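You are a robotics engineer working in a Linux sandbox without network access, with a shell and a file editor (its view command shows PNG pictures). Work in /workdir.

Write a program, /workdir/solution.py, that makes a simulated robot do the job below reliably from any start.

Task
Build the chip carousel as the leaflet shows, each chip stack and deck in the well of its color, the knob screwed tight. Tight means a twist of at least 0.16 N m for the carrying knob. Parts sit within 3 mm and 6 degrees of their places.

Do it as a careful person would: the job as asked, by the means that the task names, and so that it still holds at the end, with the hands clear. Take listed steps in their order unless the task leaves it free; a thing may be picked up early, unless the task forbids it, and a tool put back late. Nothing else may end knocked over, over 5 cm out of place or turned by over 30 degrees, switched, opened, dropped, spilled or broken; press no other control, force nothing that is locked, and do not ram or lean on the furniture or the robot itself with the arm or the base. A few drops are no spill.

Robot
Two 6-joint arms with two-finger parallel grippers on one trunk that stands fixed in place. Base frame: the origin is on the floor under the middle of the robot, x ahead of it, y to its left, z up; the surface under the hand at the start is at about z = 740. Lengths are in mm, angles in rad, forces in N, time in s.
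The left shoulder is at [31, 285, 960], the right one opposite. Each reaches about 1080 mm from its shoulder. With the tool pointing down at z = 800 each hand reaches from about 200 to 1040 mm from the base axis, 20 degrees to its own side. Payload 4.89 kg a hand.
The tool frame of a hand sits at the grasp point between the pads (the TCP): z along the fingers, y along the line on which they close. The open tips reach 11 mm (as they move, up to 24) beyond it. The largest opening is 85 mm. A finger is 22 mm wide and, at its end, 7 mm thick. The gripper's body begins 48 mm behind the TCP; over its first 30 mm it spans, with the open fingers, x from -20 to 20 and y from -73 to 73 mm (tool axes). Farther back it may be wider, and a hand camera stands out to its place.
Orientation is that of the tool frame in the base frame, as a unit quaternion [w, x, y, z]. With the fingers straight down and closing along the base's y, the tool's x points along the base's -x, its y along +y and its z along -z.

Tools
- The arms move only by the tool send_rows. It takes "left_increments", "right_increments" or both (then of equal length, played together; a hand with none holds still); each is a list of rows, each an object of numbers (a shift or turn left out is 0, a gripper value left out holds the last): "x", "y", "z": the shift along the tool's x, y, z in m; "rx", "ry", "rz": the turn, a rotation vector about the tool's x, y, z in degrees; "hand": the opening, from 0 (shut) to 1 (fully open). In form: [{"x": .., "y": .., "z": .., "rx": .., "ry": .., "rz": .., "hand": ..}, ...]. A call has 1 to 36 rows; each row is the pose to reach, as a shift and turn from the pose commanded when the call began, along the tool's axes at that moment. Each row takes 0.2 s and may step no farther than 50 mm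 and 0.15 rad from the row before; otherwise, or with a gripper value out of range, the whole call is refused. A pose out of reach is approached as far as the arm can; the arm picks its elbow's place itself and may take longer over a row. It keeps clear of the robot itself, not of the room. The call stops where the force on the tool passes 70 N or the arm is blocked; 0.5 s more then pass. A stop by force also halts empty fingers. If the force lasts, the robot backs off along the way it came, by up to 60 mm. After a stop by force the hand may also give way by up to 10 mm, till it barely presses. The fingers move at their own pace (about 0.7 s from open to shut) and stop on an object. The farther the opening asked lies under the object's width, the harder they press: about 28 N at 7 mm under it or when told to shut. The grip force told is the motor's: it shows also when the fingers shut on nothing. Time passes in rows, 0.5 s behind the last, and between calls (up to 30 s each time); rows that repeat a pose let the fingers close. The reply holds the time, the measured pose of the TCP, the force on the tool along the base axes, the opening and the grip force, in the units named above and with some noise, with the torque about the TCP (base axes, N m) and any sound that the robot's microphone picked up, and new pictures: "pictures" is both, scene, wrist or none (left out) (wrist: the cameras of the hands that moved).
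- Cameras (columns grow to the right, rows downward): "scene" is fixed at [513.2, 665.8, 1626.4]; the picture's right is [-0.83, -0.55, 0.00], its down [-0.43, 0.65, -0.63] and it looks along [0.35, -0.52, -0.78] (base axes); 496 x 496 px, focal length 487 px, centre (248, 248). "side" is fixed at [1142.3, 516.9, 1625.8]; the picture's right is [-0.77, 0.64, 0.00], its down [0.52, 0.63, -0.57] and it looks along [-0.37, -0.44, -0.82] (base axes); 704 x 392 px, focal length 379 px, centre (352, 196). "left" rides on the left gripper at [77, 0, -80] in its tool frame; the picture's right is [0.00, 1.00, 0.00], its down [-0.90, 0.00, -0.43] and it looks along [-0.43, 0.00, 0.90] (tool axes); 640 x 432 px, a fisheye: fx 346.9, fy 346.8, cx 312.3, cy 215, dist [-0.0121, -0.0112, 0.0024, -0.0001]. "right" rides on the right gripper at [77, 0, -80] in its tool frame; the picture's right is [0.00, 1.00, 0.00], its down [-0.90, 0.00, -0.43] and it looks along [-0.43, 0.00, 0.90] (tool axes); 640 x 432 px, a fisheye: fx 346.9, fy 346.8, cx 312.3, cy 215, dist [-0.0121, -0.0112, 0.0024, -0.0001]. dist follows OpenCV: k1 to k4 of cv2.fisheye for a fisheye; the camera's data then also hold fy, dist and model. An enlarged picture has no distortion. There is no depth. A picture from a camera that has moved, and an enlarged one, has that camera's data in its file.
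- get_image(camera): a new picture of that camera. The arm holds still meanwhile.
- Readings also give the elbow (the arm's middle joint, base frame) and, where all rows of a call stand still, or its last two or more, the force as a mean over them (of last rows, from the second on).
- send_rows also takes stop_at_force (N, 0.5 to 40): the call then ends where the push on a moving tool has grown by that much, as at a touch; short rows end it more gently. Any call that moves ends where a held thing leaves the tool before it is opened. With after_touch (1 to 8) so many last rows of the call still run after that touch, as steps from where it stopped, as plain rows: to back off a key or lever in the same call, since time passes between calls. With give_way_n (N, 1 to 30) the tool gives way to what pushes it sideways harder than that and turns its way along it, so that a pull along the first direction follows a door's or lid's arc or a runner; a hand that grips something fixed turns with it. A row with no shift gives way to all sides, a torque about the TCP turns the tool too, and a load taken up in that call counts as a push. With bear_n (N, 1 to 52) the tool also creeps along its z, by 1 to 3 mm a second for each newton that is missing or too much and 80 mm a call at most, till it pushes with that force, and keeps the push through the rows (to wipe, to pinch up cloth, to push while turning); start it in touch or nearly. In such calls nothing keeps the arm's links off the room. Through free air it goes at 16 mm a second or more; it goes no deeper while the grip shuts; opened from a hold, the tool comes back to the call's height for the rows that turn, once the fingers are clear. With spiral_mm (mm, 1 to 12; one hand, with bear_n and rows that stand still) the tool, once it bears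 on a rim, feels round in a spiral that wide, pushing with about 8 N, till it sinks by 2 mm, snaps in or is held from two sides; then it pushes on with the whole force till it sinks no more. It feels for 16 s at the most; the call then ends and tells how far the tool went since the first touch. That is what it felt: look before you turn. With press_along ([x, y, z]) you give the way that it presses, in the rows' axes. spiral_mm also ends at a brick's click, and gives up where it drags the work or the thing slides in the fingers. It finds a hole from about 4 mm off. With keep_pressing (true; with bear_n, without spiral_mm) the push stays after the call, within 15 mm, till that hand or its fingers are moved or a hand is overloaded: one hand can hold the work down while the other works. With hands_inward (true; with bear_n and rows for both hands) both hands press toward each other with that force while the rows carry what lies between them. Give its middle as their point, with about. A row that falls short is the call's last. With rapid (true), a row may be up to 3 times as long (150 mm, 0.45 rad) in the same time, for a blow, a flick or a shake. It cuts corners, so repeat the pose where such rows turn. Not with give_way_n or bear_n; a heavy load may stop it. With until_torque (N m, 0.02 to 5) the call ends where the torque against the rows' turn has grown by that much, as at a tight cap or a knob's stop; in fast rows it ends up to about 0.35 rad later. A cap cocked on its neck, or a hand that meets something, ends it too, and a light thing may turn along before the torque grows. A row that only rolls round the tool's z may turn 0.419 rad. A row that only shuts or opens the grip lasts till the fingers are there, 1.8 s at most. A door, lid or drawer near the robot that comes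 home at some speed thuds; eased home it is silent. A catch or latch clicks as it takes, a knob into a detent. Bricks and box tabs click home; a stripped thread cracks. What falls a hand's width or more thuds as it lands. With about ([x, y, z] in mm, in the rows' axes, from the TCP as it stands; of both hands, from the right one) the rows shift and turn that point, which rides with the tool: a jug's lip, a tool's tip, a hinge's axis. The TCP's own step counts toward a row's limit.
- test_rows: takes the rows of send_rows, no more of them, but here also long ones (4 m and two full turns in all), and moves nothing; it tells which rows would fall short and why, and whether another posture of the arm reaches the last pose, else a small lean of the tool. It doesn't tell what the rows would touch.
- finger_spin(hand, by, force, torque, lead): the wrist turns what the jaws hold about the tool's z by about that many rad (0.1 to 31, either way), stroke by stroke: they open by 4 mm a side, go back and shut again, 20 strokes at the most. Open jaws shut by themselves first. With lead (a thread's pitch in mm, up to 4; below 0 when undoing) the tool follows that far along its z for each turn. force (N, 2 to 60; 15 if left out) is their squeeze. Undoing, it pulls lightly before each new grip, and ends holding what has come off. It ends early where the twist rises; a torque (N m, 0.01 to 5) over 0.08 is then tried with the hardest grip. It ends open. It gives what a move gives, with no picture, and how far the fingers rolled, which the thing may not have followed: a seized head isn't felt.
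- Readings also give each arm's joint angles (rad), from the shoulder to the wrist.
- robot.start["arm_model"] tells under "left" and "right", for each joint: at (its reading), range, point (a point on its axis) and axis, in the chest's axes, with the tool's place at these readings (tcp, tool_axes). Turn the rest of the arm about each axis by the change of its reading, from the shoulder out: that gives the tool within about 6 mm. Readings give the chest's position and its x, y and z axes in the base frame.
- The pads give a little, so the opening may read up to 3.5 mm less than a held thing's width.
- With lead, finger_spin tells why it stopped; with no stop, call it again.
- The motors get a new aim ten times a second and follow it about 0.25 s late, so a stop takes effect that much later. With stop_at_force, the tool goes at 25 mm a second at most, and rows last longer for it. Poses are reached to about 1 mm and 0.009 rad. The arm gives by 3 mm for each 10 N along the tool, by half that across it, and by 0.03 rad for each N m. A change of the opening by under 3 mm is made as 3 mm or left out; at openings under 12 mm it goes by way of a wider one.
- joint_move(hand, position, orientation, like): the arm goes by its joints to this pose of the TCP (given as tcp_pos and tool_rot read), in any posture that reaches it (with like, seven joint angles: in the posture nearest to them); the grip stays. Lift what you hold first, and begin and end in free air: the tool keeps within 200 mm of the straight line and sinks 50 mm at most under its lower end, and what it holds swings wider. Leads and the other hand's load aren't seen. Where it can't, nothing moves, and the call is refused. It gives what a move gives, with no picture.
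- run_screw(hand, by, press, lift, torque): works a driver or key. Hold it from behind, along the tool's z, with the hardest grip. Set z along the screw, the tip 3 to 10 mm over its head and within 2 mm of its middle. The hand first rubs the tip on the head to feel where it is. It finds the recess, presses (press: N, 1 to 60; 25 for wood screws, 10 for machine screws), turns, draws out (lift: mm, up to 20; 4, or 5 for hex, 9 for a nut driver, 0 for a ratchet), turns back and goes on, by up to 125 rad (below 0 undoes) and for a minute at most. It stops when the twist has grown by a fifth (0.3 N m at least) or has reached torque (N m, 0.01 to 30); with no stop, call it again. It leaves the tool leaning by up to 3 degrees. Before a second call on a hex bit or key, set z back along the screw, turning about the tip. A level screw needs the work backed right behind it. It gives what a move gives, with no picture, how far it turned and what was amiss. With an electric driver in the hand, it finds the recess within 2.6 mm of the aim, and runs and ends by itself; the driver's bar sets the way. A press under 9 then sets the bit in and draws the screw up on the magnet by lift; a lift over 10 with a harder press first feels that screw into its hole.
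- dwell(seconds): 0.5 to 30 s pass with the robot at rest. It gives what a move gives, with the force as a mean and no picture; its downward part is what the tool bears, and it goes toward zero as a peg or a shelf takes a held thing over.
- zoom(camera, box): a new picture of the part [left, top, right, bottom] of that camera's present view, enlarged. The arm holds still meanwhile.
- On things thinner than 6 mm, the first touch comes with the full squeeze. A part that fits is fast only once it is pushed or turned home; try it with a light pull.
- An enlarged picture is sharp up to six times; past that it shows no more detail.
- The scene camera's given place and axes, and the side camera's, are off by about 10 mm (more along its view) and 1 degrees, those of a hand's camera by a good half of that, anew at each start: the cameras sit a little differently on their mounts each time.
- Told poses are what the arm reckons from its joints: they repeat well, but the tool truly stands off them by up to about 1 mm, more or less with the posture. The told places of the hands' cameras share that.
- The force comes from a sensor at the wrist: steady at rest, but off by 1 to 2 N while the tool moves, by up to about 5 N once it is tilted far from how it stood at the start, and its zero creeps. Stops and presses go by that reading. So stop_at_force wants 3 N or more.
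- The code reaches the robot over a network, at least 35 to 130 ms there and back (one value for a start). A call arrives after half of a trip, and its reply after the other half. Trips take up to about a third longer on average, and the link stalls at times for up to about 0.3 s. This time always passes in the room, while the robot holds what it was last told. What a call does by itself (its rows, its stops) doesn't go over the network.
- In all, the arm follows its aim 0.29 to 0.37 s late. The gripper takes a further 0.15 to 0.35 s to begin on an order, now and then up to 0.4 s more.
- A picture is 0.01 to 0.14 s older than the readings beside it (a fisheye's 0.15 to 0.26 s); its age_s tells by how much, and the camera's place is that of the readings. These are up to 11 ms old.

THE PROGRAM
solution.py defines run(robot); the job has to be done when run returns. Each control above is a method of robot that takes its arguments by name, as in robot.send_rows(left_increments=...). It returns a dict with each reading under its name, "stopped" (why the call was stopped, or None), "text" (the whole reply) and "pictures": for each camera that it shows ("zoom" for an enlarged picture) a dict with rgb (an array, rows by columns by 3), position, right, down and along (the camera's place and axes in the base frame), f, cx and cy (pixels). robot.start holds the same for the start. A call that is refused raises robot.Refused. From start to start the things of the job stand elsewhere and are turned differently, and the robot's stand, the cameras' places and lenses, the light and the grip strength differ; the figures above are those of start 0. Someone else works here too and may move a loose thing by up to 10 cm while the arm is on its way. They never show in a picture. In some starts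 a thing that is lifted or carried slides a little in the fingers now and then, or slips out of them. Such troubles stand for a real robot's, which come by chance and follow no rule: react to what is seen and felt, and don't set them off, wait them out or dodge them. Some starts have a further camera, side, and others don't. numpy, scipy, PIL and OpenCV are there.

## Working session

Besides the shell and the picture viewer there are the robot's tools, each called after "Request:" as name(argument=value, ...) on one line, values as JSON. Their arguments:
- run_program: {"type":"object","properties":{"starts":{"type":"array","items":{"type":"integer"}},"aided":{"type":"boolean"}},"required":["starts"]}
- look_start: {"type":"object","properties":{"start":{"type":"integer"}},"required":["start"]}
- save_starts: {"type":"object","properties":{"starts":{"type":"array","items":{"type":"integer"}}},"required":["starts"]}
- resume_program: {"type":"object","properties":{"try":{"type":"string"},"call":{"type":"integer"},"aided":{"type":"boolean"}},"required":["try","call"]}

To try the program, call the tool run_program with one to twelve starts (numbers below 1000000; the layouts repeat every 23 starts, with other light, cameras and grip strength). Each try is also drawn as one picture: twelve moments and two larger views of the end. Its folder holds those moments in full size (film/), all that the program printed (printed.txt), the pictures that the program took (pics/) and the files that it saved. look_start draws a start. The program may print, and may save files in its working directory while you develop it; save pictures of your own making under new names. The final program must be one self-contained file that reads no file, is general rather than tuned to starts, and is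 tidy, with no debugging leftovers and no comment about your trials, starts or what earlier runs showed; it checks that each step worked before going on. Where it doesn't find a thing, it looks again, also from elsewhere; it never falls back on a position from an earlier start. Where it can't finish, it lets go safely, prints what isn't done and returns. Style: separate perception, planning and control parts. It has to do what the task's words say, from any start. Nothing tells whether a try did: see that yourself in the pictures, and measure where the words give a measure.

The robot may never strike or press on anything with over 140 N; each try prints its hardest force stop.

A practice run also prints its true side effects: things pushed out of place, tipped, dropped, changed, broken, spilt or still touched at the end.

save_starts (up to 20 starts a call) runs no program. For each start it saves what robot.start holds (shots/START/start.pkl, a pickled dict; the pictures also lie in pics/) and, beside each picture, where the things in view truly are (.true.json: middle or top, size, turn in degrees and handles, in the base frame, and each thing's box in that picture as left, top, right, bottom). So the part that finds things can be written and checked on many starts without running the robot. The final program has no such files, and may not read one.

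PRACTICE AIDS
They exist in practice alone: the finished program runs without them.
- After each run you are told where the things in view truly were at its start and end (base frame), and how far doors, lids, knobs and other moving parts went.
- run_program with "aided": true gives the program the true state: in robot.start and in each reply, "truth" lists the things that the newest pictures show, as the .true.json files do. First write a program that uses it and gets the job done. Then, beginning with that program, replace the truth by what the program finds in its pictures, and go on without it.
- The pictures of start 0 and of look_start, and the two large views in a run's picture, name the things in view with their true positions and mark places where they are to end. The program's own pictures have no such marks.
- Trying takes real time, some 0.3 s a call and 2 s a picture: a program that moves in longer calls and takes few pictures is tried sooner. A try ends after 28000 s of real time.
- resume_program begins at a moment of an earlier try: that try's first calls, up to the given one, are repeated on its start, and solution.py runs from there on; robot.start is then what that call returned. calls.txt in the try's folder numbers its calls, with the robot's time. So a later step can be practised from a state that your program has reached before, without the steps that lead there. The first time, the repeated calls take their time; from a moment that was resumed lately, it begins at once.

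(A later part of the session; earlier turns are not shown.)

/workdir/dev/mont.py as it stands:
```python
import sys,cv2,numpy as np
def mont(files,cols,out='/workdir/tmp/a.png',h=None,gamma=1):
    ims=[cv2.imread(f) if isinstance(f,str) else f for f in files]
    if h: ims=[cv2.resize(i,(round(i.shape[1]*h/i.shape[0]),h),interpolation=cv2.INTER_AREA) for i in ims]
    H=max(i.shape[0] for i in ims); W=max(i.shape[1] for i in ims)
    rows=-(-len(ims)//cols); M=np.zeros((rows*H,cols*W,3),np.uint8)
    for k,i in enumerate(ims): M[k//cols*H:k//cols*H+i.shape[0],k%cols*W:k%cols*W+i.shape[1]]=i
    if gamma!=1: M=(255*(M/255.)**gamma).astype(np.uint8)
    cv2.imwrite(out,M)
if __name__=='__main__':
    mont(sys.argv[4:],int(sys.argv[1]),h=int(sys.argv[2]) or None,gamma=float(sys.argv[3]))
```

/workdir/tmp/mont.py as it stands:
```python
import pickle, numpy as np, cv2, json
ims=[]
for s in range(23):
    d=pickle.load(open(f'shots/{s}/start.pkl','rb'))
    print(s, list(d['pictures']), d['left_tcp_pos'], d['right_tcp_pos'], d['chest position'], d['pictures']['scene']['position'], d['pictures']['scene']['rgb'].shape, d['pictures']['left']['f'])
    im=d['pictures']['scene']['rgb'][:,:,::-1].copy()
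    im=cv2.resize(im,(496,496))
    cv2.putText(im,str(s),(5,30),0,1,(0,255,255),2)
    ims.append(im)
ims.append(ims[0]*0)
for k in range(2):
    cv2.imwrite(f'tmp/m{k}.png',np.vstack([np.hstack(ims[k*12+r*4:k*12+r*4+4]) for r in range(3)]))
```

Request:
run_program(starts=[23,24,25,26,27,28,29,30], aided=true)

```text
start 23: the program ran to its end; ended at 1438 s after 681 calls; force stops 0; side effects: none; picture: runs/018_start23/film.png
truly, at the start (base frame, mm): carousel foot middle [805.0, 100.0, 818.0], turned -90.0 degrees; ball race middle [591.0, 155.0, 745.0], turned 1.0 degrees; chip stack middle [602.0, -98.0, 760.0], turned 26.0 degrees; chip stack middle [633.0, 2.0, 760.0], turned 173.0 degrees; chip stack middle [726.0, -221.0, 760.0], turned -70.0 degrees; chip stack middle [668.0, 127.0, 760.0], turned -154.0 degrees; chip stack middle [749.0, -97.0, 760.0], turned 146.0 degrees; chip stack middle [930.0, -158.0, 760.0], turned -159.0 degrees; card deck middle [912.0, -56.0, 785.0], turned 61.0 degrees; card deck middle [932.0, -282.0, 785.0], turned -145.0 degrees; chip drum middle [709.0, 412.0, 790.0], turned 149.0 degrees; deck cover middle [936.0, 280.0, 748.0], turned -77.0 degrees; carrying knob middle [954.0, 123.0, 753.0], turned -128.0 degrees
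truly, at the end (base frame, mm): carousel foot middle [805.0, 100.0, 818.0], turned -90.0 degrees; ball race middle [806.0, 100.0, 763.0], turned -44.0 degrees; chip stack middle [770.0, 164.0, 815.0], turned 134.0 degrees; chip stack middle [732.0, 101.0, 815.0], turned -15.0 degrees; chip stack middle [768.0, 38.0, 815.0], turned -106.0 degrees; chip stack middle [842.0, 36.0, 815.0], turned -39.0 degrees; chip stack middle [880.0, 100.0, 815.0], turned 167.0 degrees; chip stack middle [843.0, 165.0, 815.0], turned 55.0 degrees; card deck middle [832.0, 114.0, 819.0], turned 120.0 degrees; card deck middle [780.0, 85.0, 819.0], turned -61.0 degrees; chip drum middle [806.0, 100.0, 818.0], turned 119.0 degrees; deck cover middle [806.0, 100.0, 876.0], turned -93.0 degrees; carrying knob middle [805.0, 100.0, 898.0], turned 171.0 degrees
INJECT ball race after 5 rows at [657.8 135.5 903.2]
ball race: dropped
INJECT yellow stack after 6 rows at [749.2 -96.1 824.8]
yellow stack: dropped
INJECT black stack after 4 rows at [811.5 -83.  945.3]
black stack: dropped
INJECT knob after 5 rows at [953.4 123.5 803.5]
knob: dropped
INJECT carousel [-18.8 -33.2   0. ] knob
knob: it slipped out of the fingers
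The carousel is built and its knob is tight.
calls 681 cpu 98

start 24: the program ran to its end; ended at 2123 s after 1162 calls; force stops 0; side effects: none; picture: runs/018_start24/film.png
truly, at the start (base frame, mm): carousel foot middle [705.0, 50.0, 818.0], turned -90.0 degrees; ball race middle [587.0, 228.0, 745.0], turned 169.0 degrees; chip stack middle [512.0, 30.0, 760.0], turned -14.0 degrees; chip stack middle [866.0, 51.0, 760.0], turned 169.0 degrees; chip stack middle [840.0, -277.0, 760.0], turned 117.0 degrees; chip stack middle [870.0, -117.0, 760.0], turned 44.0 degrees; chip stack middle [650.0, -184.0, 760.0], turned -9.0 degrees; chip stack middle [531.0, -215.0, 760.0], turned -127.0 degrees; card deck middle [580.0, -108.0, 785.0], turned -3.0 degrees; card deck middle [681.0, -273.0, 785.0], turned 52.0 degrees; chip drum middle [665.0, 436.0, 790.0], turned 35.0 degrees; deck cover middle [838.0, 218.0, 748.0], turned -94.0 degrees; carrying knob middle [671.0, 193.0, 753.0], turned 170.0 degrees
truly, at the end (base frame, mm): carousel foot middle [705.0, 50.0, 818.0], turned -90.0 degrees; ball race middle [705.0, 50.0, 763.0], turned -174.0 degrees; chip stack middle [770.0, 86.0, 815.0], turned -164.0 degrees; chip stack middle [706.0, 124.0, 815.0], turned 91.0 degrees; chip stack middle [643.0, 88.0, 815.0], turned -136.0 degrees; chip stack middle [641.0, 15.0, 815.0], turned -134.0 degrees; chip stack middle [704.0, -24.0, 815.0], turned -14.0 degrees; chip stack middle [768.0, 12.0, 815.0], turned 59.0 degrees; card deck middle [568.0, -62.0, 749.0], turned -7.0 degrees; card deck middle [692.0, 75.0, 819.0], turned 29.0 degrees; chip drum middle [705.0, 50.0, 818.0], turned 28.0 degrees; deck cover middle [704.0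, 50.0, 876.0], turned -105.0 degrees; carrying knob middle [851.0, 20.0, 753.0], turned -37.0 degrees
INJECT ball race after 4 rows at [608.1 204.6 898.9]
ball race: dropped
drum: the knob isn't where it was
INJECT red deck after 5 rows at [686.5 -18.1 931.9]
red deck: dropped
INJECT carousel [-29.3  81.8   0. ] red stack
red stack: the carousel isn't where it was
INJECT red stack after 5 rows at [647.  248.1 835. ]
red stack: dropped
black stack: the right arm fell short of its goal (None)
black stack: something lies in the way on the table
INJECT black stack after 5 rows at [ 573.2 -227.   890.6]
black stack: dropped
black stack: something lies in the way on the table
black stack: something lies in the way on the table
black stack: something lies in the way on the table
black stack: something lies in the way on the table
black stack: something lies in the way on the table
black stack: something lies in the way on the table
black stack: something lies in the way on the table
black stack: something lies in the way on the table
black stack: something lies in the way on the table
black stack: something lies in the way on the table
black stack: something lies in the way on the table
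black stack: something lies in the way on the table
black stack: something lies in the way on the table
black stack: something lies in the way on the table
INJECT knob after 5 rows at [745.9 176.7 807.3]
knob: dropped
knob: it fell off the thread
knob: there is no place from which to see it
knob: there is no place from which to see it
knob: there is no place from which to see it
knob: there is no place from which to see it
knob: there is no place from which to see it
knob: there is no place from which to see it
Stopped: found no way to set in the knob
Not done: knob
calls 1162 cpu 165

start 25: the program ran to its end; ended at 1624 s after 717 calls; force stops 0; side effects: none; picture: runs/018_start25/film.png
truly, at the start (base frame, mm): carousel foot middle [505.0, -47.0, 818.0], turned -39.0 degrees; ball race middle [477.0, 166.0, 745.0], turned -151.0 degrees; chip stack middle [689.0, -71.0, 760.0], turned 29.0 degrees; chip stack middle [424.0, -256.0, 760.0], turned -50.0 degrees; chip stack middle [771.0, -9.0, 760.0], turned -173.0 degrees; chip stack middle [573.0, -354.0, 760.0], turned -48.0 degrees; chip stack middle [702.0, -217.0, 760.0], turned 22.0 degrees; chip stack middle [797.0, -110.0, 760.0], turned 70.0 degrees; card deck middle [519.0, -231.0, 785.0], turned -88.0 degrees; card deck middle [883.0, -265.0, 785.0], turned 120.0 degrees; chip drum middle [537.0, 450.0, 790.0], turned -32.0 degrees; deck cover middle [771.0, 176.0, 748.0], turned -82.0 degrees; carrying knob middle [555.0, 259.0, 753.0], turned -124.0 degrees; leaflet middle [957.0, 55.0, 873.0], turned -90.0 degrees
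truly, at the end (base frame, mm): carousel foot middle [505.0, -47.0, 818.0], turned -39.0 degrees; ball race middle [506.0, -47.0, 763.0], turned -167.0 degrees; chip stack middle [437.0, -79.0, 815.0], turned -140.0 degrees; chip stack middle [498.0, -122.0, 815.0], turned 161.0 degrees; chip stack middle [566.0, -91.0, 815.0], turned -170.0 degrees; chip stack middle [573.0, -17.0, 815.0], turned 129.0 degrees; chip stack middle [512.0, 26.0, 815.0], turned -67.0 degrees; chip stack middle [445.0, -5.0, 815.0], turned -35.0 degrees; card deck middle [492.0, -22.0, 819.0], turned -156.0 degrees; card deck middle [518.0, -74.0, 819.0], turned -155.0 degrees; chip drum middle [505.0, -48.0, 818.0], turned -155.0 degrees; deck cover middle [506.0, -47.0, 876.0], turned -80.0 degrees; carrying knob middle [505.0, -47.0, 898.0], turned 60.0 degrees
drum: the left arm fell short of its goal (None)
INJECT red deck after 3 rows at [ 520.5 -210.1  917.6]
red deck: dropped
red deck: it slipped out of the fingers
INJECT blue deck after 5 rows at [ 882.5 -264.7  837.9]
blue deck: dropped
blue deck: it slipped out of the fingers
INJECT carousel [-13.7 -31.2   0. ] green stack
green stack: the carousel isn't where it was
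INJECT cover after 7 rows at [686.   75.4 911.9]
cover: dropped
cover: it slipped out of the fingers
INJECT knob after 7 rows at [557.2 109.5 900.5]
knob: dropped
The carousel is built and its knob is tight.
calls 717 cpu 108

start 26: the program ran to its end; ended at 1408 s after 655 calls; force stops 0; side effects: none; picture: runs/018_start26/film.png
truly, at the start (base frame, mm): carousel foot middle [738.0, 206.0, 818.0], turned -89.0 degrees; ball race middle [727.0, 364.0, 745.0], turned -94.0 degrees; chip stack middle [556.0, 3.0, 760.0], turned 44.0 degrees; chip stack middle [914.0, 10.0, 760.0], turned 82.0 degrees; chip stack middle [822.0, -174.0, 760.0], turned -150.0 degrees; chip stack middle [652.0, -172.0, 760.0], turned -50.0 degrees; chip stack middle [915.0, 181.0, 760.0], turned -53.0 degrees; chip stack middle [918.0, -82.0, 760.0], turned -101.0 degrees; card deck middle [782.0, 46.0, 785.0], turned -83.0 degrees; card deck middle [564.0, 249.0, 785.0], turned 170.0 degrees; chip drum middle [720.0, 567.0, 790.0], turned -77.0 degrees; deck cover middle [923.0, 364.0, 748.0], turned -170.0 degrees; carrying knob middle [895.0, 83.0, 753.0], turned 108.0 degrees
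truly, at the end (base frame, mm): carousel foot middle [738.0, 206.0, 818.0], turned -89.0 degrees; ball race middle [738.0, 206.0, 763.0], turned -93.0 degrees; chip stack middle [701.0, 143.0, 815.0], turned 46.0 degrees; chip stack middle [775.0, 142.0, 815.0], turned 144.0 degrees; chip stack middle [812.0, 207.0, 815.0], turned -153.0 degrees; chip stack middle [775.0, 271.0, 815.0], turned -132.0 degrees; chip stack middle [702.0, 271.0, 815.0], turned -154.0 degrees; chip stack middle [664.0, 208.0, 815.0], turned 20.0 degrees; card deck middle [714.0, 221.0, 819.0], turned 60.0 degrees; card deck middle [763.0, 192.0, 819.0], turned 60.0 degrees; chip drum middle [738.0, 207.0, 818.0], turned -120.0 degrees; deck cover middle [738.0, 207.0, 876.0], turned -171.0 degrees; carrying knob middle [738.0, 206.0, 898.0], turned 80.0 degrees
INJECT red deck after 7 rows at [746.  166.  965.4]
red deck: dropped
INJECT yellow stack after 4 rows at [867.  209.4 930.4]
yellow stack: dropped
INJECT carousel [-63.2 -57.4   0. ] black stack
black stack: the carousel isn't where it was
INJECT knob after 6 rows at [793.7 177.7 913.5]
knob: dropped
The carousel is built and its knob is tight.
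calls 655 cpu 104

start 27: the program ran to its end; ended at 1172 s after 611 calls; force stops 0; side effects: none; picture: runs/018_start27/film.png
truly, at the start (base frame, mm): carousel foot middle [755.0, 200.0, 818.0], turned -90.0 degrees; ball race middle [910.0, 170.0, 745.0], turned -90.0 degrees; chip stack middle [595.0, -115.0, 760.0], turned -104.0 degrees; chip stack middle [582.0, 218.0, 760.0], turned -43.0 degrees; chip stack middle [921.0, 73.0, 760.0], turned 29.0 degrees; chip stack middle [803.0, 45.0, 760.0], turned 77.0 degrees; chip stack middle [532.0, 31.0, 760.0], turned -135.0 degrees; chip stack middle [729.0, -73.0, 760.0], turned 133.0 degrees; card deck middle [692.0, 74.0, 785.0], turned 23.0 degrees; card deck middle [883.0, -39.0, 785.0], turned -97.0 degrees; chip drum middle [695.0, 425.0, 790.0], turned 79.0 degrees; deck cover middle [888.0, 358.0, 748.0], turned -93.0 degrees; carrying knob middle [693.0, -167.0, 753.0], turned 122.0 degrees
truly, at the end (base frame, mm): carousel foot middle [755.0, 200.0, 818.0], turned -90.0 degrees; ball race middle [755.0, 200.0, 763.0], turned -29.0 degrees; chip stack middle [796.0, 263.0, 815.0], turned -137.0 degrees; chip stack middle [722.0, 267.0, 815.0], turned -32.0 degrees; chip stack middle [682.0, 204.0, 815.0], turned -72.0 degrees; chip stack middle [715.0, 138.0, 815.0], turned 91.0 degrees; chip stack middle [789.0, 135.0, 815.0], turned 147.0 degrees; chip stack middle [830.0, 197.0, 815.0], turned 179.0 degrees; card deck middle [780.0, 185.0, 819.0], turned 58.0 degrees; card deck middle [731.0, 216.0, 819.0], turned -123.0 degrees; chip drum middle [755.0, 201.0, 818.0], turned 57.0 degrees; deck cover middle [755.0, 200.0, 876.0], turned -93.0 degrees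; carrying knob middle [668.0, -153.0, 753.0], turned 99.0 degrees
INJECT green stack after 4 rows at [716.8 422.9 900.1]
green stack: dropped
INJECT blue stack after 7 rows at [683.4 173.9 954.6]
blue stack: dropped
INJECT knob after 5 rows at [ 693.5 -167.8  807.2]
knob: dropped
INJECT carousel [-21.9 -74.1   0. ] knob
knob: the carousel isn't where it was
Stopped: the carousel isn't to be seen
Not done: knob
calls 611 cpu 92

start 28: the program ran to its end; ended at 647 s after 332 calls; force stops 0; side effects: none; picture: runs/018_start28/film.png
truly, at the start (base frame, mm): carousel foot middle [755.0, 150.0, 818.0], turned -90.0 degrees; ball race middle [955.0, 150.0, 745.0], turned -153.0 degrees; chip stack middle [764.0, -20.0, 760.0], turned -144.0 degrees; chip stack middle [944.0, 28.0, 760.0], turned 148.0 degrees; chip stack middle [515.0, -128.0, 760.0], turned 42.0 degrees; chip stack middle [608.0, 251.0, 760.0], turned -131.0 degrees; chip stack middle [569.0, 120.0, 760.0], turned 176.0 degrees; chip stack middle [733.0, -205.0, 760.0], turned 96.0 degrees; card deck middle [919.0, -195.0, 785.0], turned -21.0 degrees; card deck middle [560.0, -44.0, 785.0], turned 20.0 degrees; chip drum middle [702.0, 528.0, 790.0], turned 151.0 degrees; deck cover middle [912.0, 312.0, 748.0], turned -87.0 degrees; carrying knob middle [884.0, 156.0, 753.0], turned 123.0 degrees
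truly, at the end (base frame, mm): carousel foot middle [755.0, 150.0, 818.0], turned -90.0 degrees; ball race middle [756.0, 150.0, 763.0], turned -135.0 degrees; chip stack middle [764.0, -20.0, 760.0], turned -144.0 degrees; chip stack middle [944.0, 28.0, 760.0], turned 148.0 degrees; chip stack middle [515.0, -128.0, 760.0], turned 42.0 degrees; chip stack middle [608.0, 251.0, 760.0], turned -131.0 degrees; chip stack middle [569.0, 120.0, 760.0], turned 176.0 degrees; chip stack middle [733.0, -205.0, 760.0], turned 96.0 degrees; card deck middle [919.0, -195.0, 785.0], turned -21.0 degrees; card deck middle [560.0, -44.0, 785.0], turned 20.0 degrees; chip drum middle [694.0, 498.0, 790.0], turned 64.0 degrees; deck cover middle [912.0, 312.0, 748.0], turned -87.0 degrees; carrying knob middle [884.0, 156.0, 753.0], turned 123.0 degrees
drum: the hand has no room to set it down as it holds it
drum: the hand has no room to set it down as it holds it
drum: the hand has no room to set it down as it holds it
drum: the hand has no room to set it down as it holds it
drum: the hand has no room to set it down as it holds it
drum: the hand has no room to set it down as it holds it
drum: the hand has no room to set it down as it holds it
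drum: the hand has no room to set it down as it holds it
drum: the hand has no room to set it down as it holds it
drum: the hand has no room to set it down as it holds it
Stopped: found no way to set in the drum
Not done: drum, blue deck, red deck, white stack, red stack, blue stack, green stack, yellow stack, black stack, cover, knob
calls 332 cpu 60

start 29: the program ran to its end; ended at 1279 s after 621 calls; force stops 0; side effects: none; picture: runs/018_start29/film.png
truly, at the start (base frame, mm): carousel foot middle [705.0, 150.0, 818.0], turned -90.0 degrees; ball race middle [551.0, 144.0, 745.0], turned -52.0 degrees; chip stack middle [480.0, -97.0, 760.0], turned 21.0 degrees; chip stack middle [836.0, -73.0, 760.0], turned 80.0 degrees; chip stack middle [711.0, -55.0, 760.0], turned -9.0 degrees; chip stack middle [841.0, 188.0, 760.0], turned 23.0 degrees; chip stack middle [618.0, -91.0, 760.0], turned 41.0 degrees; chip stack middle [530.0, 279.0, 760.0], turned 159.0 degrees; card deck middle [630.0, -245.0, 785.0], turned 36.0 degrees; card deck middle [841.0, 85.0, 785.0], turned 178.0 degrees; chip drum middle [645.0, 496.0, 790.0], turned -118.0 degrees; deck cover middle [872.0, 309.0, 748.0], turned -91.0 degrees; carrying knob middle [861.0, 13.0, 753.0], turned 18.0 degrees
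truly, at the end (base frame, mm): carousel foot middle [705.0, 150.0, 818.0], turned -90.0 degrees; ball race middle [706.0, 150.0, 763.0], turned -51.0 degrees; chip stack middle [642.0, 112.0, 815.0], turned -179.0 degrees; chip stack middle [706.0, 76.0, 815.0], turned -48.0 degrees; chip stack middle [770.0, 115.0, 815.0], turned 168.0 degrees; chip stack middle [768.0, 189.0, 815.0], turned 22.0 degrees; chip stack middle [704.0, 224.0, 815.0], turned -29.0 degrees; chip stack middle [640.0, 186.0, 815.0], turned 166.0 degrees; card deck middle [690.0, 175.0, 819.0], turned 31.0 degrees; card deck middle [719.0, 125.0, 819.0], turned -149.0 degrees; chip drum middle [705.0, 150.0, 818.0], turned -149.0 degrees; deck cover middle [705.0, 151.0, 876.0], turned -104.0 degrees; carrying knob middle [705.0, 150.0, 898.0], turned 103.0 degrees
INJECT carousel [-68.3   4.    0. ] red deck
red deck: the carousel isn't where it was
INJECT blue stack after 6 rows at [711.  -54.  824.7]
blue stack: dropped
INJECT red stack after 5 rows at [837.3 -74.4 814.6]
red stack: dropped
INJECT white stack after 4 rows at [618.7  59.4 911.1]
white stack: dropped
INJECT knob after 6 rows at [761.3 116.2 914.8]
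knob: dropped
The carousel is built and its knob is tight.
calls 621 cpu 96

start 30: the program ran to its end; ended at 1218 s after 614 calls; force stops 0; side effects: none; picture: runs/018_start30/film.png
truly, at the start (base frame, mm): carousel foot middle [805.0, 50.0, 818.0], turned -90.0 degrees; ball race middle [973.0, 22.0, 745.0], turned -167.0 degrees; chip stack middle [688.0, -342.0, 760.0], turned -32.0 degrees; chip stack middle [790.0, -167.0, 760.0], turned -6.0 degrees; chip stack middle [961.0, -73.0, 760.0], turned -159.0 degrees; chip stack middle [648.0, 144.0, 760.0], turned -124.0 degrees; chip stack middle [815.0, -286.0, 760.0], turned 95.0 degrees; chip stack middle [644.0, -253.0, 760.0], turned 54.0 degrees; card deck middle [678.0, 2.0, 785.0], turned 70.0 degrees; card deck middle [916.0, -294.0, 785.0], turned -123.0 degrees; chip drum middle [746.0, 355.0, 790.0], turned 55.0 degrees; deck cover middle [975.0, 163.0, 748.0], turned -82.0 degrees; carrying knob middle [908.0, -172.0, 753.0], turned 164.0 degrees
truly, at the end (base frame, mm): carousel foot middle [805.0, 50.0, 818.0], turned -90.0 degrees; ball race middle [806.0, 50.0, 763.0], turned -135.0 degrees; chip stack middle [863.0, 94.0, 815.0], turned -114.0 degrees; chip stack middle [796.0, 124.0, 815.0], turned 102.0 degrees; chip stack middle [737.0, 78.0, 815.0], turned 172.0 degrees; chip stack middle [746.0, 5.0, 815.0], turned -155.0 degrees; chip stack middle [813.0, -24.0, 815.0], turned -96.0 degrees; chip stack middle [873.0, 21.0, 815.0], turned -98.0 degrees; card deck middle [822.0, 26.0, 819.0], turned 36.0 degrees; card deck middle [788.0, 73.0, 819.0], turned 37.0 degrees; chip drum middle [805.0, 50.0, 818.0], turned 37.0 degrees; deck cover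 middle [805.0, 50.0, 876.0], turned -106.0 degrees; carrying knob middle [881.0, -303.0, 753.0], turned 133.0 degrees
INJECT blue deck after 6 rows at [700.4 -61.6 954.4]
blue deck: dropped
blue deck: the red stack isn't where it was
knob: the knob isn't where it was
INJECT knob after 5 rows at [ 849.  -164.3  802.4]
knob: dropped
INJECT carousel [ -8.1 -61.2   0. ] knob
knob: the carousel isn't where it was
Stopped: the carousel isn't to be seen
Not done: knob
calls 614 cpu 89
```

```bash
cd /workdir; sed -n 1,125p runs/018_start28/trace.txt | grep -v GLANCE | cut -c1-260 | sed -n '18,200p' | awk 'NR<14 || NR>38'
```

```text
  27 t57.2 l send_r n11  at[ 791.   450.5 1070.3] w85.0 F[ 0.2 -0.2 -0.2] T[3. 3. 0.] 
  29 t60.0 l send_r n9  at[ 559.9  451.3 1070.6] w85.0 F[0.8 0.3 0.1] T[-4. 11. -1.] 
CALIBRATE left 
  31 t72.3 l send_r n27  at[731.  295.4 952.1] w85.0 F[ 0.5  0.2 -0.1] T[1. 8. 1.] 
  33 t76.4 l send_r n16  at[576.1 384.8 954.1] w85.0 F[ 0.8 -0.5  0.7] T[ 11.  19. -10.] 
  35 t80.6 l send_r n17  at[475.1 235.8 953.2] w85.0 F[-0.1 -0.2 -0.2] T[ 2. -1. -2.] 
  37 t83.9 l send_r n12  at[600.2 246.1 993.2] w85.0 F[0.1 0.2 0.1] T[-3.  3.  0.] 
  39 t86.7 l send_r n10  at[617.9 125.6 953.7] w85.0 F[-1.4  0.2 -1.3] T[ 10. -22.  -6.] 
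  41 t90.0 l send_r n12  at[614.6 250.3 994. ] w85.0 F[0.5 0.1 0.2] T[-1.  6. -1.] 
   -> (True, [array([ -1.4,   0.4,  -1.1,  -4.5, -17.6,  10.8]), array([  0.2,  -1.5,   0.4,  -3.1, -14.2,   9.9])]) 6.8s
   -> leaflet[1108.3  140.8  873.4]1 carousel[746.9 151.7 817.9]1 ball race[957.  147.9 745. ]1 drum[702.3 523.7 789.9]1 blue deck[562.7 -45.3 785.6]1 red deck[ 918.2 -195.9  785.5]1 white stack[764.3 -18.5 759.2]0 red stack[939.8  25.3 759.3]0 blue stack[ 515
INSTALL ball race
INSPECT ball race
  65 t143.9 l send_r n34 {'stop_at_force': 4.0} at[751.8 151.4 788.7] w52.0 F[-0.5 -0.1  0.2] T[ 0.  7. -4.] 
  66 t147.1 l send_r n15 {'stop_at_force': 4.0} at[751.7 151.3 782.2] w52.0 F[-0.2 -0.1  1.1] T[ 3.  7. -4.] stopped in row 13 (left hand): TOUCH
  67 t148.6 l send_r n1  at[751.7 151.3 782.2] w67.2 F[-0.5 -0.4  0.4] T[ 3.  4. -1.] 
  68 t152.6 l send_r n16  at[751.4 151.6 944.5] w67.2 F[-0.4  0.2 -0.7] T[-6. -4. -8.] 
  FIT#8 seat:is_seated RACE s0.97 c44 at[757.3 154.8 762.7] d[-0.4  0.9 -0.5] r[-0.3 -2.1  0. ] ERR[ 1.3  4.8 -0.3] tilt0/2.2
INSTALL drum
INSPECT drum
  70 t156.3 l send_r n14  at[654.5 505.1 898. ] w67.2 F[-0.2 -0.1 -0.6] T[ 3. -7.  0.] 
  FIT#9 rest:inspect DRUM s0.77 c832 at[701.7 530.  789.3] d[-0.6  6.3 -0.7] r[ 0.   0.  -0.5] ERR[-0.3  2.  -0.7] tilt0/0.0
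NEXT_TRANSFER drum   
   -> left final=True cost0.6 w22 g(0, 0, 85) tilt0/0 to[757.7 153.9 768.2] 0.1s
PICK left drum left
  72 t158.4 l send_r n1  at[654. 506. 898.] w37.1 F[-0.1  0.2  0. ] T[-2. -4. -2.] 
  73 t160.2 l send_r n5  at[702.  530.  893.6] w37.1 F[ 0.5 -0.1 -0.1] T[3. 6. 1.] 
  FIT#10 rest:measure DRUM s0.77 c831 at[701.2 530.3 789.3] d[-0.5  0.3  0. ] r[0.  0.  0.2] ERR[-0.8  2.3 -0.7] tilt0/0.0
  76 t162.0 l send_r n3  at[701.  529.4 895. ] w37.1 F[-0.3 -0.1 -0.3] T[ 1. -6. -2.] 
  77 t166.2 l send_r n17 {'stop_at_force': 4.0} at[701.3 530.3 835.1] w37.1 F[0.4 0.2 0.2] T[-3.  5.  0.] 
  FIT#11 rest:measure DRUM s0.66 c697 at[701.1 531.2 789.4] d[-0.2  0.9  0.1] r[0. 0. 0.] ERR[-0.9  3.2 -0.6] tilt0/0.0
  79 t167.9 l send_r n3 {'stop_at_force': 4.0} at[700.8 531.2 834.1] w37.1 F[-0.4  0.2  0.5] T[-3. -7.  0.] 
  80 t170.1 l send_r n1  at[700.8 531.1 834.2] w20.3 F[-0.1  0.5  0.1] T[-17.   3.   3.] 
  81 t171.1 l send_r n1  at[700.8 531.  834.2] w20.3 F[-0.8  0.   0.5] T[-2.  0. -2.] 
  82 t173.5 l send_r n8  at[700.9 531.  894.4] w20.3 F[-0.2  0.3 -3.4] T[-3. -3. -2.] 
SET_IN left 
  83 t177.9 l send_r n18  at[ 757.2  153.8 1015.1] w20.3 F[ 0.3  0.6 -3.1] T[-8.  5. -1.] 
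  FIT#12 rest:measure ASM s0.00 c0 at[757.7 153.9 818. ] d[ 0.   0.  -0.2] r[0. 0. 0.] ERR[2.7 3.9 0. ] tilt0/0.0
  85 t181.6 l send_r n12  at[ 590.4 -120.7 1015.6] w20.3 F[ 0.4  0.5 -2.4] T[-6.  5. -1.] 
  FIT#13 rest:measure ASM s0.59 c282 at[759.2 143.5 818. ] d[  1.5 -10.4  -0.2] r[0. 0. 0.] ERR[ 4.2 -6.5 -0. ] tilt0/0.0
  87 t185.0 l send_r n12  at[ 758.4  153.8 1015.3] w20.3 F[-0.3  0.  -3. ] T[ 1. -5.  0.] 
  FIT#14 held:measure_hold DRUM s0.80 c669 at[759.4 156.6 970.1] d[ 0.6  3.  -0.4] r[-0.3  0.  -0.4] ERR[ 1.4  2.6 -0.9] tilt0/0.3
  89 t187.0 l send_r n3  at[ 758.2  140.3 1015.9] w20.3 F[-0.4  0.3 -3.2] T[-3. -6.  1.] 
  90 t188.7 l send_r n5 {'stop_at_force': 4.0} at[ 758.2  140.3 1003.5] w20.3 F[-0.1  0.1 -3.3] T[-2. -3.  0.] 
  FIT#15 rest:measure ASM s0.00 c0 at[759.2 143.5 818. ] d[0. 0. 0.] r[0. 0. 0.] ERR[ 4.2 -6.5  0. ] tilt0/0.0
  FIT#16 held:measure_hold DRUM s0.81 c667 at[759.  143.7 958.1] d[ 0.1  0.2 -0.1] r[-0.3  0.3 -0. ] ERR[ 1.   2.7 -0.9] tilt0/0.5
!! set_in the hand has no room to set it down as it holds it
BACK_OFF
  93 t191.1 l send_r n4  at[ 758.4  140.5 1016.5] w20.3 F[ 0.6  0.  -3.5] T[ 1.  8. -1.] 
SET_DOWN left 
  94 t195.7 l send_r n19  at[693.5 498.4 870.8] w20.3 F[-0.1  0.5 -3.3] T[-7. -1. -1.] 
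  FIT#17 held:measure_hold DRUM s0.82 c667 at[695.1 502.3 825.5] d[ 0.1  0.1 -0. ] r[-0.1  0.  -0. ] ERR[ 1.1  3.3 -1.5] tilt1/0.4
  97 t197.8 l send_r n3  at[694.4 497.6 860.7] w20.3 F[ 0.   0.5 -2.6] T[-7.  0.  0.] 
  98 t200.0 l send_r n7 {'stop_at_force': 4.0} at[695.  498.  843.2] w20.3 F[ 0.1  0.3 -2.7] T[-5.  0.  1.] 
  99 t203.8 l send_r n17 {'stop_at_force': 4.0} at[694.  497.5 834.3] w20.3 F[-0.2  0.4 -2.2] T[ 2. -4.  3.] stopped in row 16 (left hand): TOUCH
  100 t205.1 l send_r n1  at[694.  497.6 834.3] w35.2 F[0.1 0.5 0.2] T[-7. -1.  1.] 
  101 t207.5 l send_r n8  at[693.8 497.4 894.3] w35.2 F[-0.1  0.2 -0.2] T[-2. -2. -1.] 
NEXT_TRANSFER drum   
   -> left final=True cost1.0 w22 g(0, 0, 85) tilt0/0 to[759.2 143.5 768. ] 0.1s
PICK left drum left
  102 t210.6 l send_r n11  at[696.2 501.9 894.3] w35.2 F[ 0.5 -0.2  0. ] T[4. 6. 0.] 
  FIT#18 rest:measure DRUM s0.77 c832 at[692.4 499.8 789.3] d[-3.4 -1.7 -0.1] r[ 0.   0.  -0.1] ERR[-1.6  1.8 -0.7] tilt0/0.0
  105 t212.6 l send_r n3  at[692.6 499.8 894.4] w35.2 F[-0.1  0.3 -0.1] T[-2. -1. -1.] 
  106 t216.7 l send_r n17 {'stop_at_force': 4.0} at[692.  499.5 835.9] w34.7 F[1.  0.1 0.1] T[ 0. 12.  0.] 
  FIT#19 rest:measure DRUM s0.72 c697 at[692.  500.3 789.3] d[-0.4  0.5 -0. ] r[0. 0. 0.] ERR[-2.   2.3 -0.7] tilt0/0.0
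  108 t218.6 l send_r n4 {'stop_at_force': 4.0} at[692.7 499.6 833.4] w34.7 F[0.3 0.2 0.5] T[-1.  4.  0.] 
  109 t220.1 l send_r n1  at[692.8 499.7 833.7] w21.6 F[0.  0.3 1.7] T[-4. 11. 10.] 
  110 t221.1 l send_r n1  at[692.7 499.6 833.7] w21.6 F[-0.3  0.   1.1] T[-9.  2.  4.] 
  111 t223.4 l send_r n8  at[692.  499.6 893.8] w21.6 F[-0.1  0.2 -3.5] T[-2. -1. -2.] 
SET_IN left 
  112 t227.6 l send_r n17  at[ 759.2  143.  1014.3] w21.6 F[-0.1  0.8 -3.2] T[-10.  -2.   1.] 
  FIT#20 rest:measure ASM s0.00 c0 at[759.2 143.5 818. ] d[0. 0. 0.] r[0. 0. 0.] ERR[ 4.2 -6.5  0. ] tilt0/0.0
  114 t231.4 l send_r n12  at[ 591.6 -131.3 1014.1] w21.6 F[ 0.1  0.4 -3.1] T[-5.  1. -1.] 
  FIT#21 rest:measure ASM s0.56 c290 at[759.6 143.2 818. ] d[ 0.4 -0.3 -0. ] r[0. 0. 0.] ERR[ 4.6 -6.8 -0. ] tilt0/0.0
  116 t234.7 l send_r n12  at[ 760.4  143.4 1015.5] w21.6 F[ 0.2  0.6 -3.1] T[-8.  2. -1.] 
  FIT#22 held:measure_hold DRUM s0.84 c663 at[760.9 146.8 970.7] d[ 0.4  3.3 -0.4] r[-0.4  0.1  0.1] ERR[ 0.9  2.8 -1.3] tilt0/0.2
!! set_in the hand has no room to set it down as it holds it
BACK_OFF
  118 t236.8 l send_r n3  at[ 760.5  143.2 1016.2] w21.6 F[ 0.2  0.1 -3.3] T[-1.  2.  0.] 
SET_DOWN left 
  119 t241.4 l send_r n19  at[694.  497.  867.8] w21.6 F[ 0.  -0.1 -2.9] T[ 2. -1.  0.] 
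```

```bash
cd /workdir; for r in 016 018; do grep -A14 "^CALIBRATE left" runs/${r}_start28/trace.txt | cut -c1-200 | head -9; done; sed -n 34,56p runs/018_start28/trace.txt | grep -v GLANCE | cut -c1-200; for s in 23 24 25 26 27 29 30; do for r in 016 018; do grep -A14 "^CALIBRATE left" runs/${r}_start$s/trace.txt | grep "(True\|(False" | cut -c1-200; done; done
```

```text
CALIBRATE left 
  31 t73.1 l send_r n27  at[731.1 295.7 953.2] w85.0 F[ 0.6  0.4 -0.3] T[-1. 11.  1.] 
  33 t77.2 l send_r n16  at[576.2 385.5 952.5] w85.0 F[ 0.9 -0.2  0.9] T[  8.  21. -12.] 
  35 t81.5 l send_r n17  at[474.9 236.  952.2] w85.0 F[-0.2 -0.1  0.1] T[ 1.  0. -2.] 
  37 t84.8 l send_r n12  at[600.  246.4 994. ] w85.0 F[-0.2  0.3 -0.3] T[-5. -4.  0.] 
  39 t87.6 l send_r n10  at[617.1 125.9 952.4] w85.0 F[-1.4  0.5 -1.1] T[  6. -23.  -6.] 
  41 t90.9 l send_r n12  at[614.4 250.6 993.8] w85.0 F[ 0.1 -0.5  0.2] T[ 7.  1. -1.] 
   -> (True, [array([-6.9,  0.4, -1.1, -4.5,  0.9, -3.7]), array([-4.2, -1.8,  0.2, -4.6,  0.9, -3.6])]) 6.8s
   -> carousel[755.4 150.7 817.8]1 ball race[953.9 149.5 744.9]1 drum[701.3 526.5 789.9]1 blue deck[560.3 -43.8 785.6]1 red deck[ 921.7 -193.6  785.5]1 white stack[765.1 -20.  759.3]0 red stack[942.2 
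CALIBRATE left 
  31 t72.3 l send_r n27  at[731.  295.4 952.1] w85.0 F[ 0.5  0.2 -0.1] T[1. 8. 1.] 
  33 t76.4 l send_r n16  at[576.1 384.8 954.1] w85.0 F[ 0.8 -0.5  0.7] T[ 11.  19. -10.] 
  35 t80.6 l send_r n17  at[475.1 235.8 953.2] w85.0 F[-0.1 -0.2 -0.2] T[ 2. -1. -2.] 
  37 t83.9 l send_r n12  at[600.2 246.1 993.2] w85.0 F[0.1 0.2 0.1] T[-3.  3.  0.] 
  39 t86.7 l send_r n10  at[617.9 125.6 953.7] w85.0 F[-1.4  0.2 -1.3] T[ 10. -22.  -6.] 
  41 t90.0 l send_r n12  at[614.6 250.3 994. ] w85.0 F[0.5 0.1 0.2] T[-1.  6. -1.] 
   -> (True, [array([ -1.4,   0.4,  -1.1,  -4.5, -17.6,  10.8]), array([  0.2,  -1.5,   0.4,  -3.1, -14.2,   9.9])]) 6.8s
   -> leaflet[1108.3  140.8  873.4]1 carousel[746.9 151.7 817.9]1 ball race[957.  147.9 745. ]1 drum[702.3 523.7 789.9]1 blue deck[562.7 -45.3 785.6]1 red deck[ 918.2 -195.9  785.5]1 white stack[764.3
   -> left final=True cost1.1 w54 g(0, 0, 5) tilt40/40 to[746.9 151.7 757.9] 0.3s
PICK left ball race left
  45 t107.5 l send_r n1  at[907.1 130.2 892.7] w69.1 F[-0.8  0.1 -0.1] T[ -1. -12.  -2.] 
  46 t110.4 l send_r n11  at[949.2 154.5 814.9] w69.1 F[ 0.  -1.1  0.8] T[13. 14.  1.] 
  FIT#2 rest:measure RACE s0.81 c120 at[958.  153.2 744.4] d[3.3 1.  0.2] r[0. 0. 0.] ERR[ 3.   3.2 -0.6] tilt0/0.0
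  49 t112.1 l send_r n3  at[953.3 156.7 814.1] w69.1 F[ 0.3 -0.8  0.6] T[ 9. 15. -3.] 
  50 t115.7 l send_r n14 {'stop_at_force': 4.0} at[952.9 156.3 766.4] w69.1 F[ 0.  -0.7  0.9] T[10. 15. -2.] 
  FIT#3 rest:measure RACE s0.78 c119 at[958.2 152.9 744.2] d[ 0.1 -0.3 -0.1] r[0. 0. 0.] ERR[ 3.2  2.9 -0.8] tilt0/0.0
  52 t117.4 l send_r n4 {'stop_at_force': 4.0} at[953.2 155.7 763.8] w69.1 F[-0.3 -0.4  0.8] T[ 6. 11. -3.] 
  53 t119.7 l send_r n1  at[953.2 155.7 763.9] w52.0 F[ 0.  -0.6  0.8] T[ 7. 14. -2.] 
  54 t120.7 l send_r n1  at[953.2 155.6 763.9] w52.0 F[ 0.1 -0.4  1.1] T[ 5. 17. -4.] 
  55 t122.8 l send_r n7  at[953.2 155.5 814. ] w52.0 F[ 0.2 -0.4  0.3] T[ 6. 16. -6.] 
SET_IN left 
  56 t126.2 l send_r n13  at[740.2 153.6 945.2] w52.0 F[ 0.3 -0.9 -0.3] T[ 8. 10.  0.] 
  FIT#4 rest:measure ASM s0.68 c142 at[757.1 154.  818.3] d[10.2  2.2  0.4] r[0. 0. 0.] ERR[2.1 4.  0.3] tilt0/0.0
  FIT#5 held:measure_hold RACE s0.79 c111 at[746.5 155.8 925.4] d[ 0.8  3.8 -0.2] r[ 0.3 -0.  -0.2] ERR[ 2.5  3.8 -0.6] tilt0/0.4
  59 t128.1 l send_r n3  at[751.5 151.9 945.6] w52.0 F[-0.6 -0.3 -0.6] T[ 0. -4. -3.] 
  60 t129.9 l send_r n5 {'stop_at_force': 4.0} at[750.9 151.3 932.7] w52.0 F[ 0.2 -0.2  0. ] T[ 1. 11. -4.] 
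  FIT#6 rest:measure ASM s0.71 c142 at[757.7 153.9 818.2] d[ 0.6 -0.  -0.1] r[0. 0. 0.] ERR[2.7 3.9 0.2] tilt0/0.0
  FIT#7 held:measure_hold RACE s0.81 c111 at[757.  153.4 912.8] d[0. 0. 0.] r[ 0. -0. -0.] ERR[ 2.   3.4 -1.2] tilt1/0.2
  63 t131.8 l send_r n3  at[751.2 152.1 929.1] w52.0 F[-0.5 -0.3 -0.1] T[ 3.  2. -2.] 
  64 t136.3 l send_r n19 {'stop_at_force': 4.0} at[751.4 152.1 913.3] w52.0 F[-0.6  0.   0.2] T[ 0.  4. -4.] 
   -> (True, [array([-1.6,  1.1,  8.4, -0.7, 15.4, -4.1]), array([  2.3,  -0.7,  16.4,  -7.1, -17.8,  13.5])]) 8.2s
   -> (True, [array([-1. ,  1.5,  7.7, -0.6, 12.7,  0.2]), array([  2.5,  -1. ,  16.1,  -8.4, -17.4,   7.8])]) 8.3s
   -> (True, [array([ 0.7,  1.6, -7.9, -7.6,  6.4, -8.2]), array([  9.1,  -6.3,   1.8,   3.5, -11.5,  29.4])]) 7.4s
   -> (True, [array([ 0.5,  2.1, -8.1, -6.9,  7.5, -8.7]), array([ 7.8, -6.5,  1.9,  3.4, -5.5, 10.5])]) 7.9s
   -> (True, [array([ 5.2, -2.2,  6.8, -4.7, -8.2,  3.1]), array([ 2.8,  2.1, -8.9,  1.4,  7.6, -0. ])]) 7.8s
   -> (True, [array([ 5.4, -2.5,  7.3, -4.4, -8.9,  3.6]), array([ 3.7,  2. , -8.8,  0.9,  4.3,  3.3])]) 8.2s
   -> (True, [array([ 0.8, -3.6, -3.5, -2.9,  5.9,  2. ]), array([ -3.8,  -2.2,   1.6,   1.1,   3.5, -13.4])]) 8.4s
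   -> (True, [array([ 0.5, -3.7, -3.5, -2.9,  7. ,  0.8]), array([ -4.4,  -3.3,   1.9,  -1. ,   5.5, -14.8])]) 8.6s
   -> (True, [array([ 4.6, -9.1, -4.1, -7.6,  3.4, -4.2]), array([ 1.4,  1.5,  1.8, -5.1, -4.5,  8.2])]) 7.5s
   -> (True, [array([ 5.1, -8.7, -4.4, -7.3,  1.5, -3.2]), array([ 1.3,  1.3,  1.8, -5.3, -3.9,  5. ])]) 8.0s
   -> (True, [array([ 2.4, -2. ,  8.9, -9.5, -1.7,  1.8]), array([ -2.5,  -4.6,  -8. ,   0.4,  -2.4, -12.3])]) 8.4s
   -> (True, [array([  3.5,  -2.4,   9. , -10.5,  -5. ,   3.4]), array([-2.5, -3.8, -8. ,  2.6, -2.9, -7.3])]) 8.3s
   -> (True, [array([  3.1,   2.7,   6.5,  -8.5, -11.2,   0.6]), array([-3.8,  2.8, -2.4, -1.1,  5.5, -3.9])]) 7.9s
   -> (True, [array([  3.1,   2.9,   6.2,  -8.1, -11.4,  -0.1]), array([  3.4,   2.2,  -2.3,  -3.3, -18.9,  18.6])]) 8.1s
```

```bash
cd /workdir; python3 dev/mont.py 3 420 1 runs/018_start28/fit004.jpg runs/018_start28/fit006.jpg runs/018_start28/fit008.jpg runs/018_start28/fit009.jpg runs/018_start28/fit013.jpg runs/018_start28/fit021.jpg
```

```text
(no output)
```

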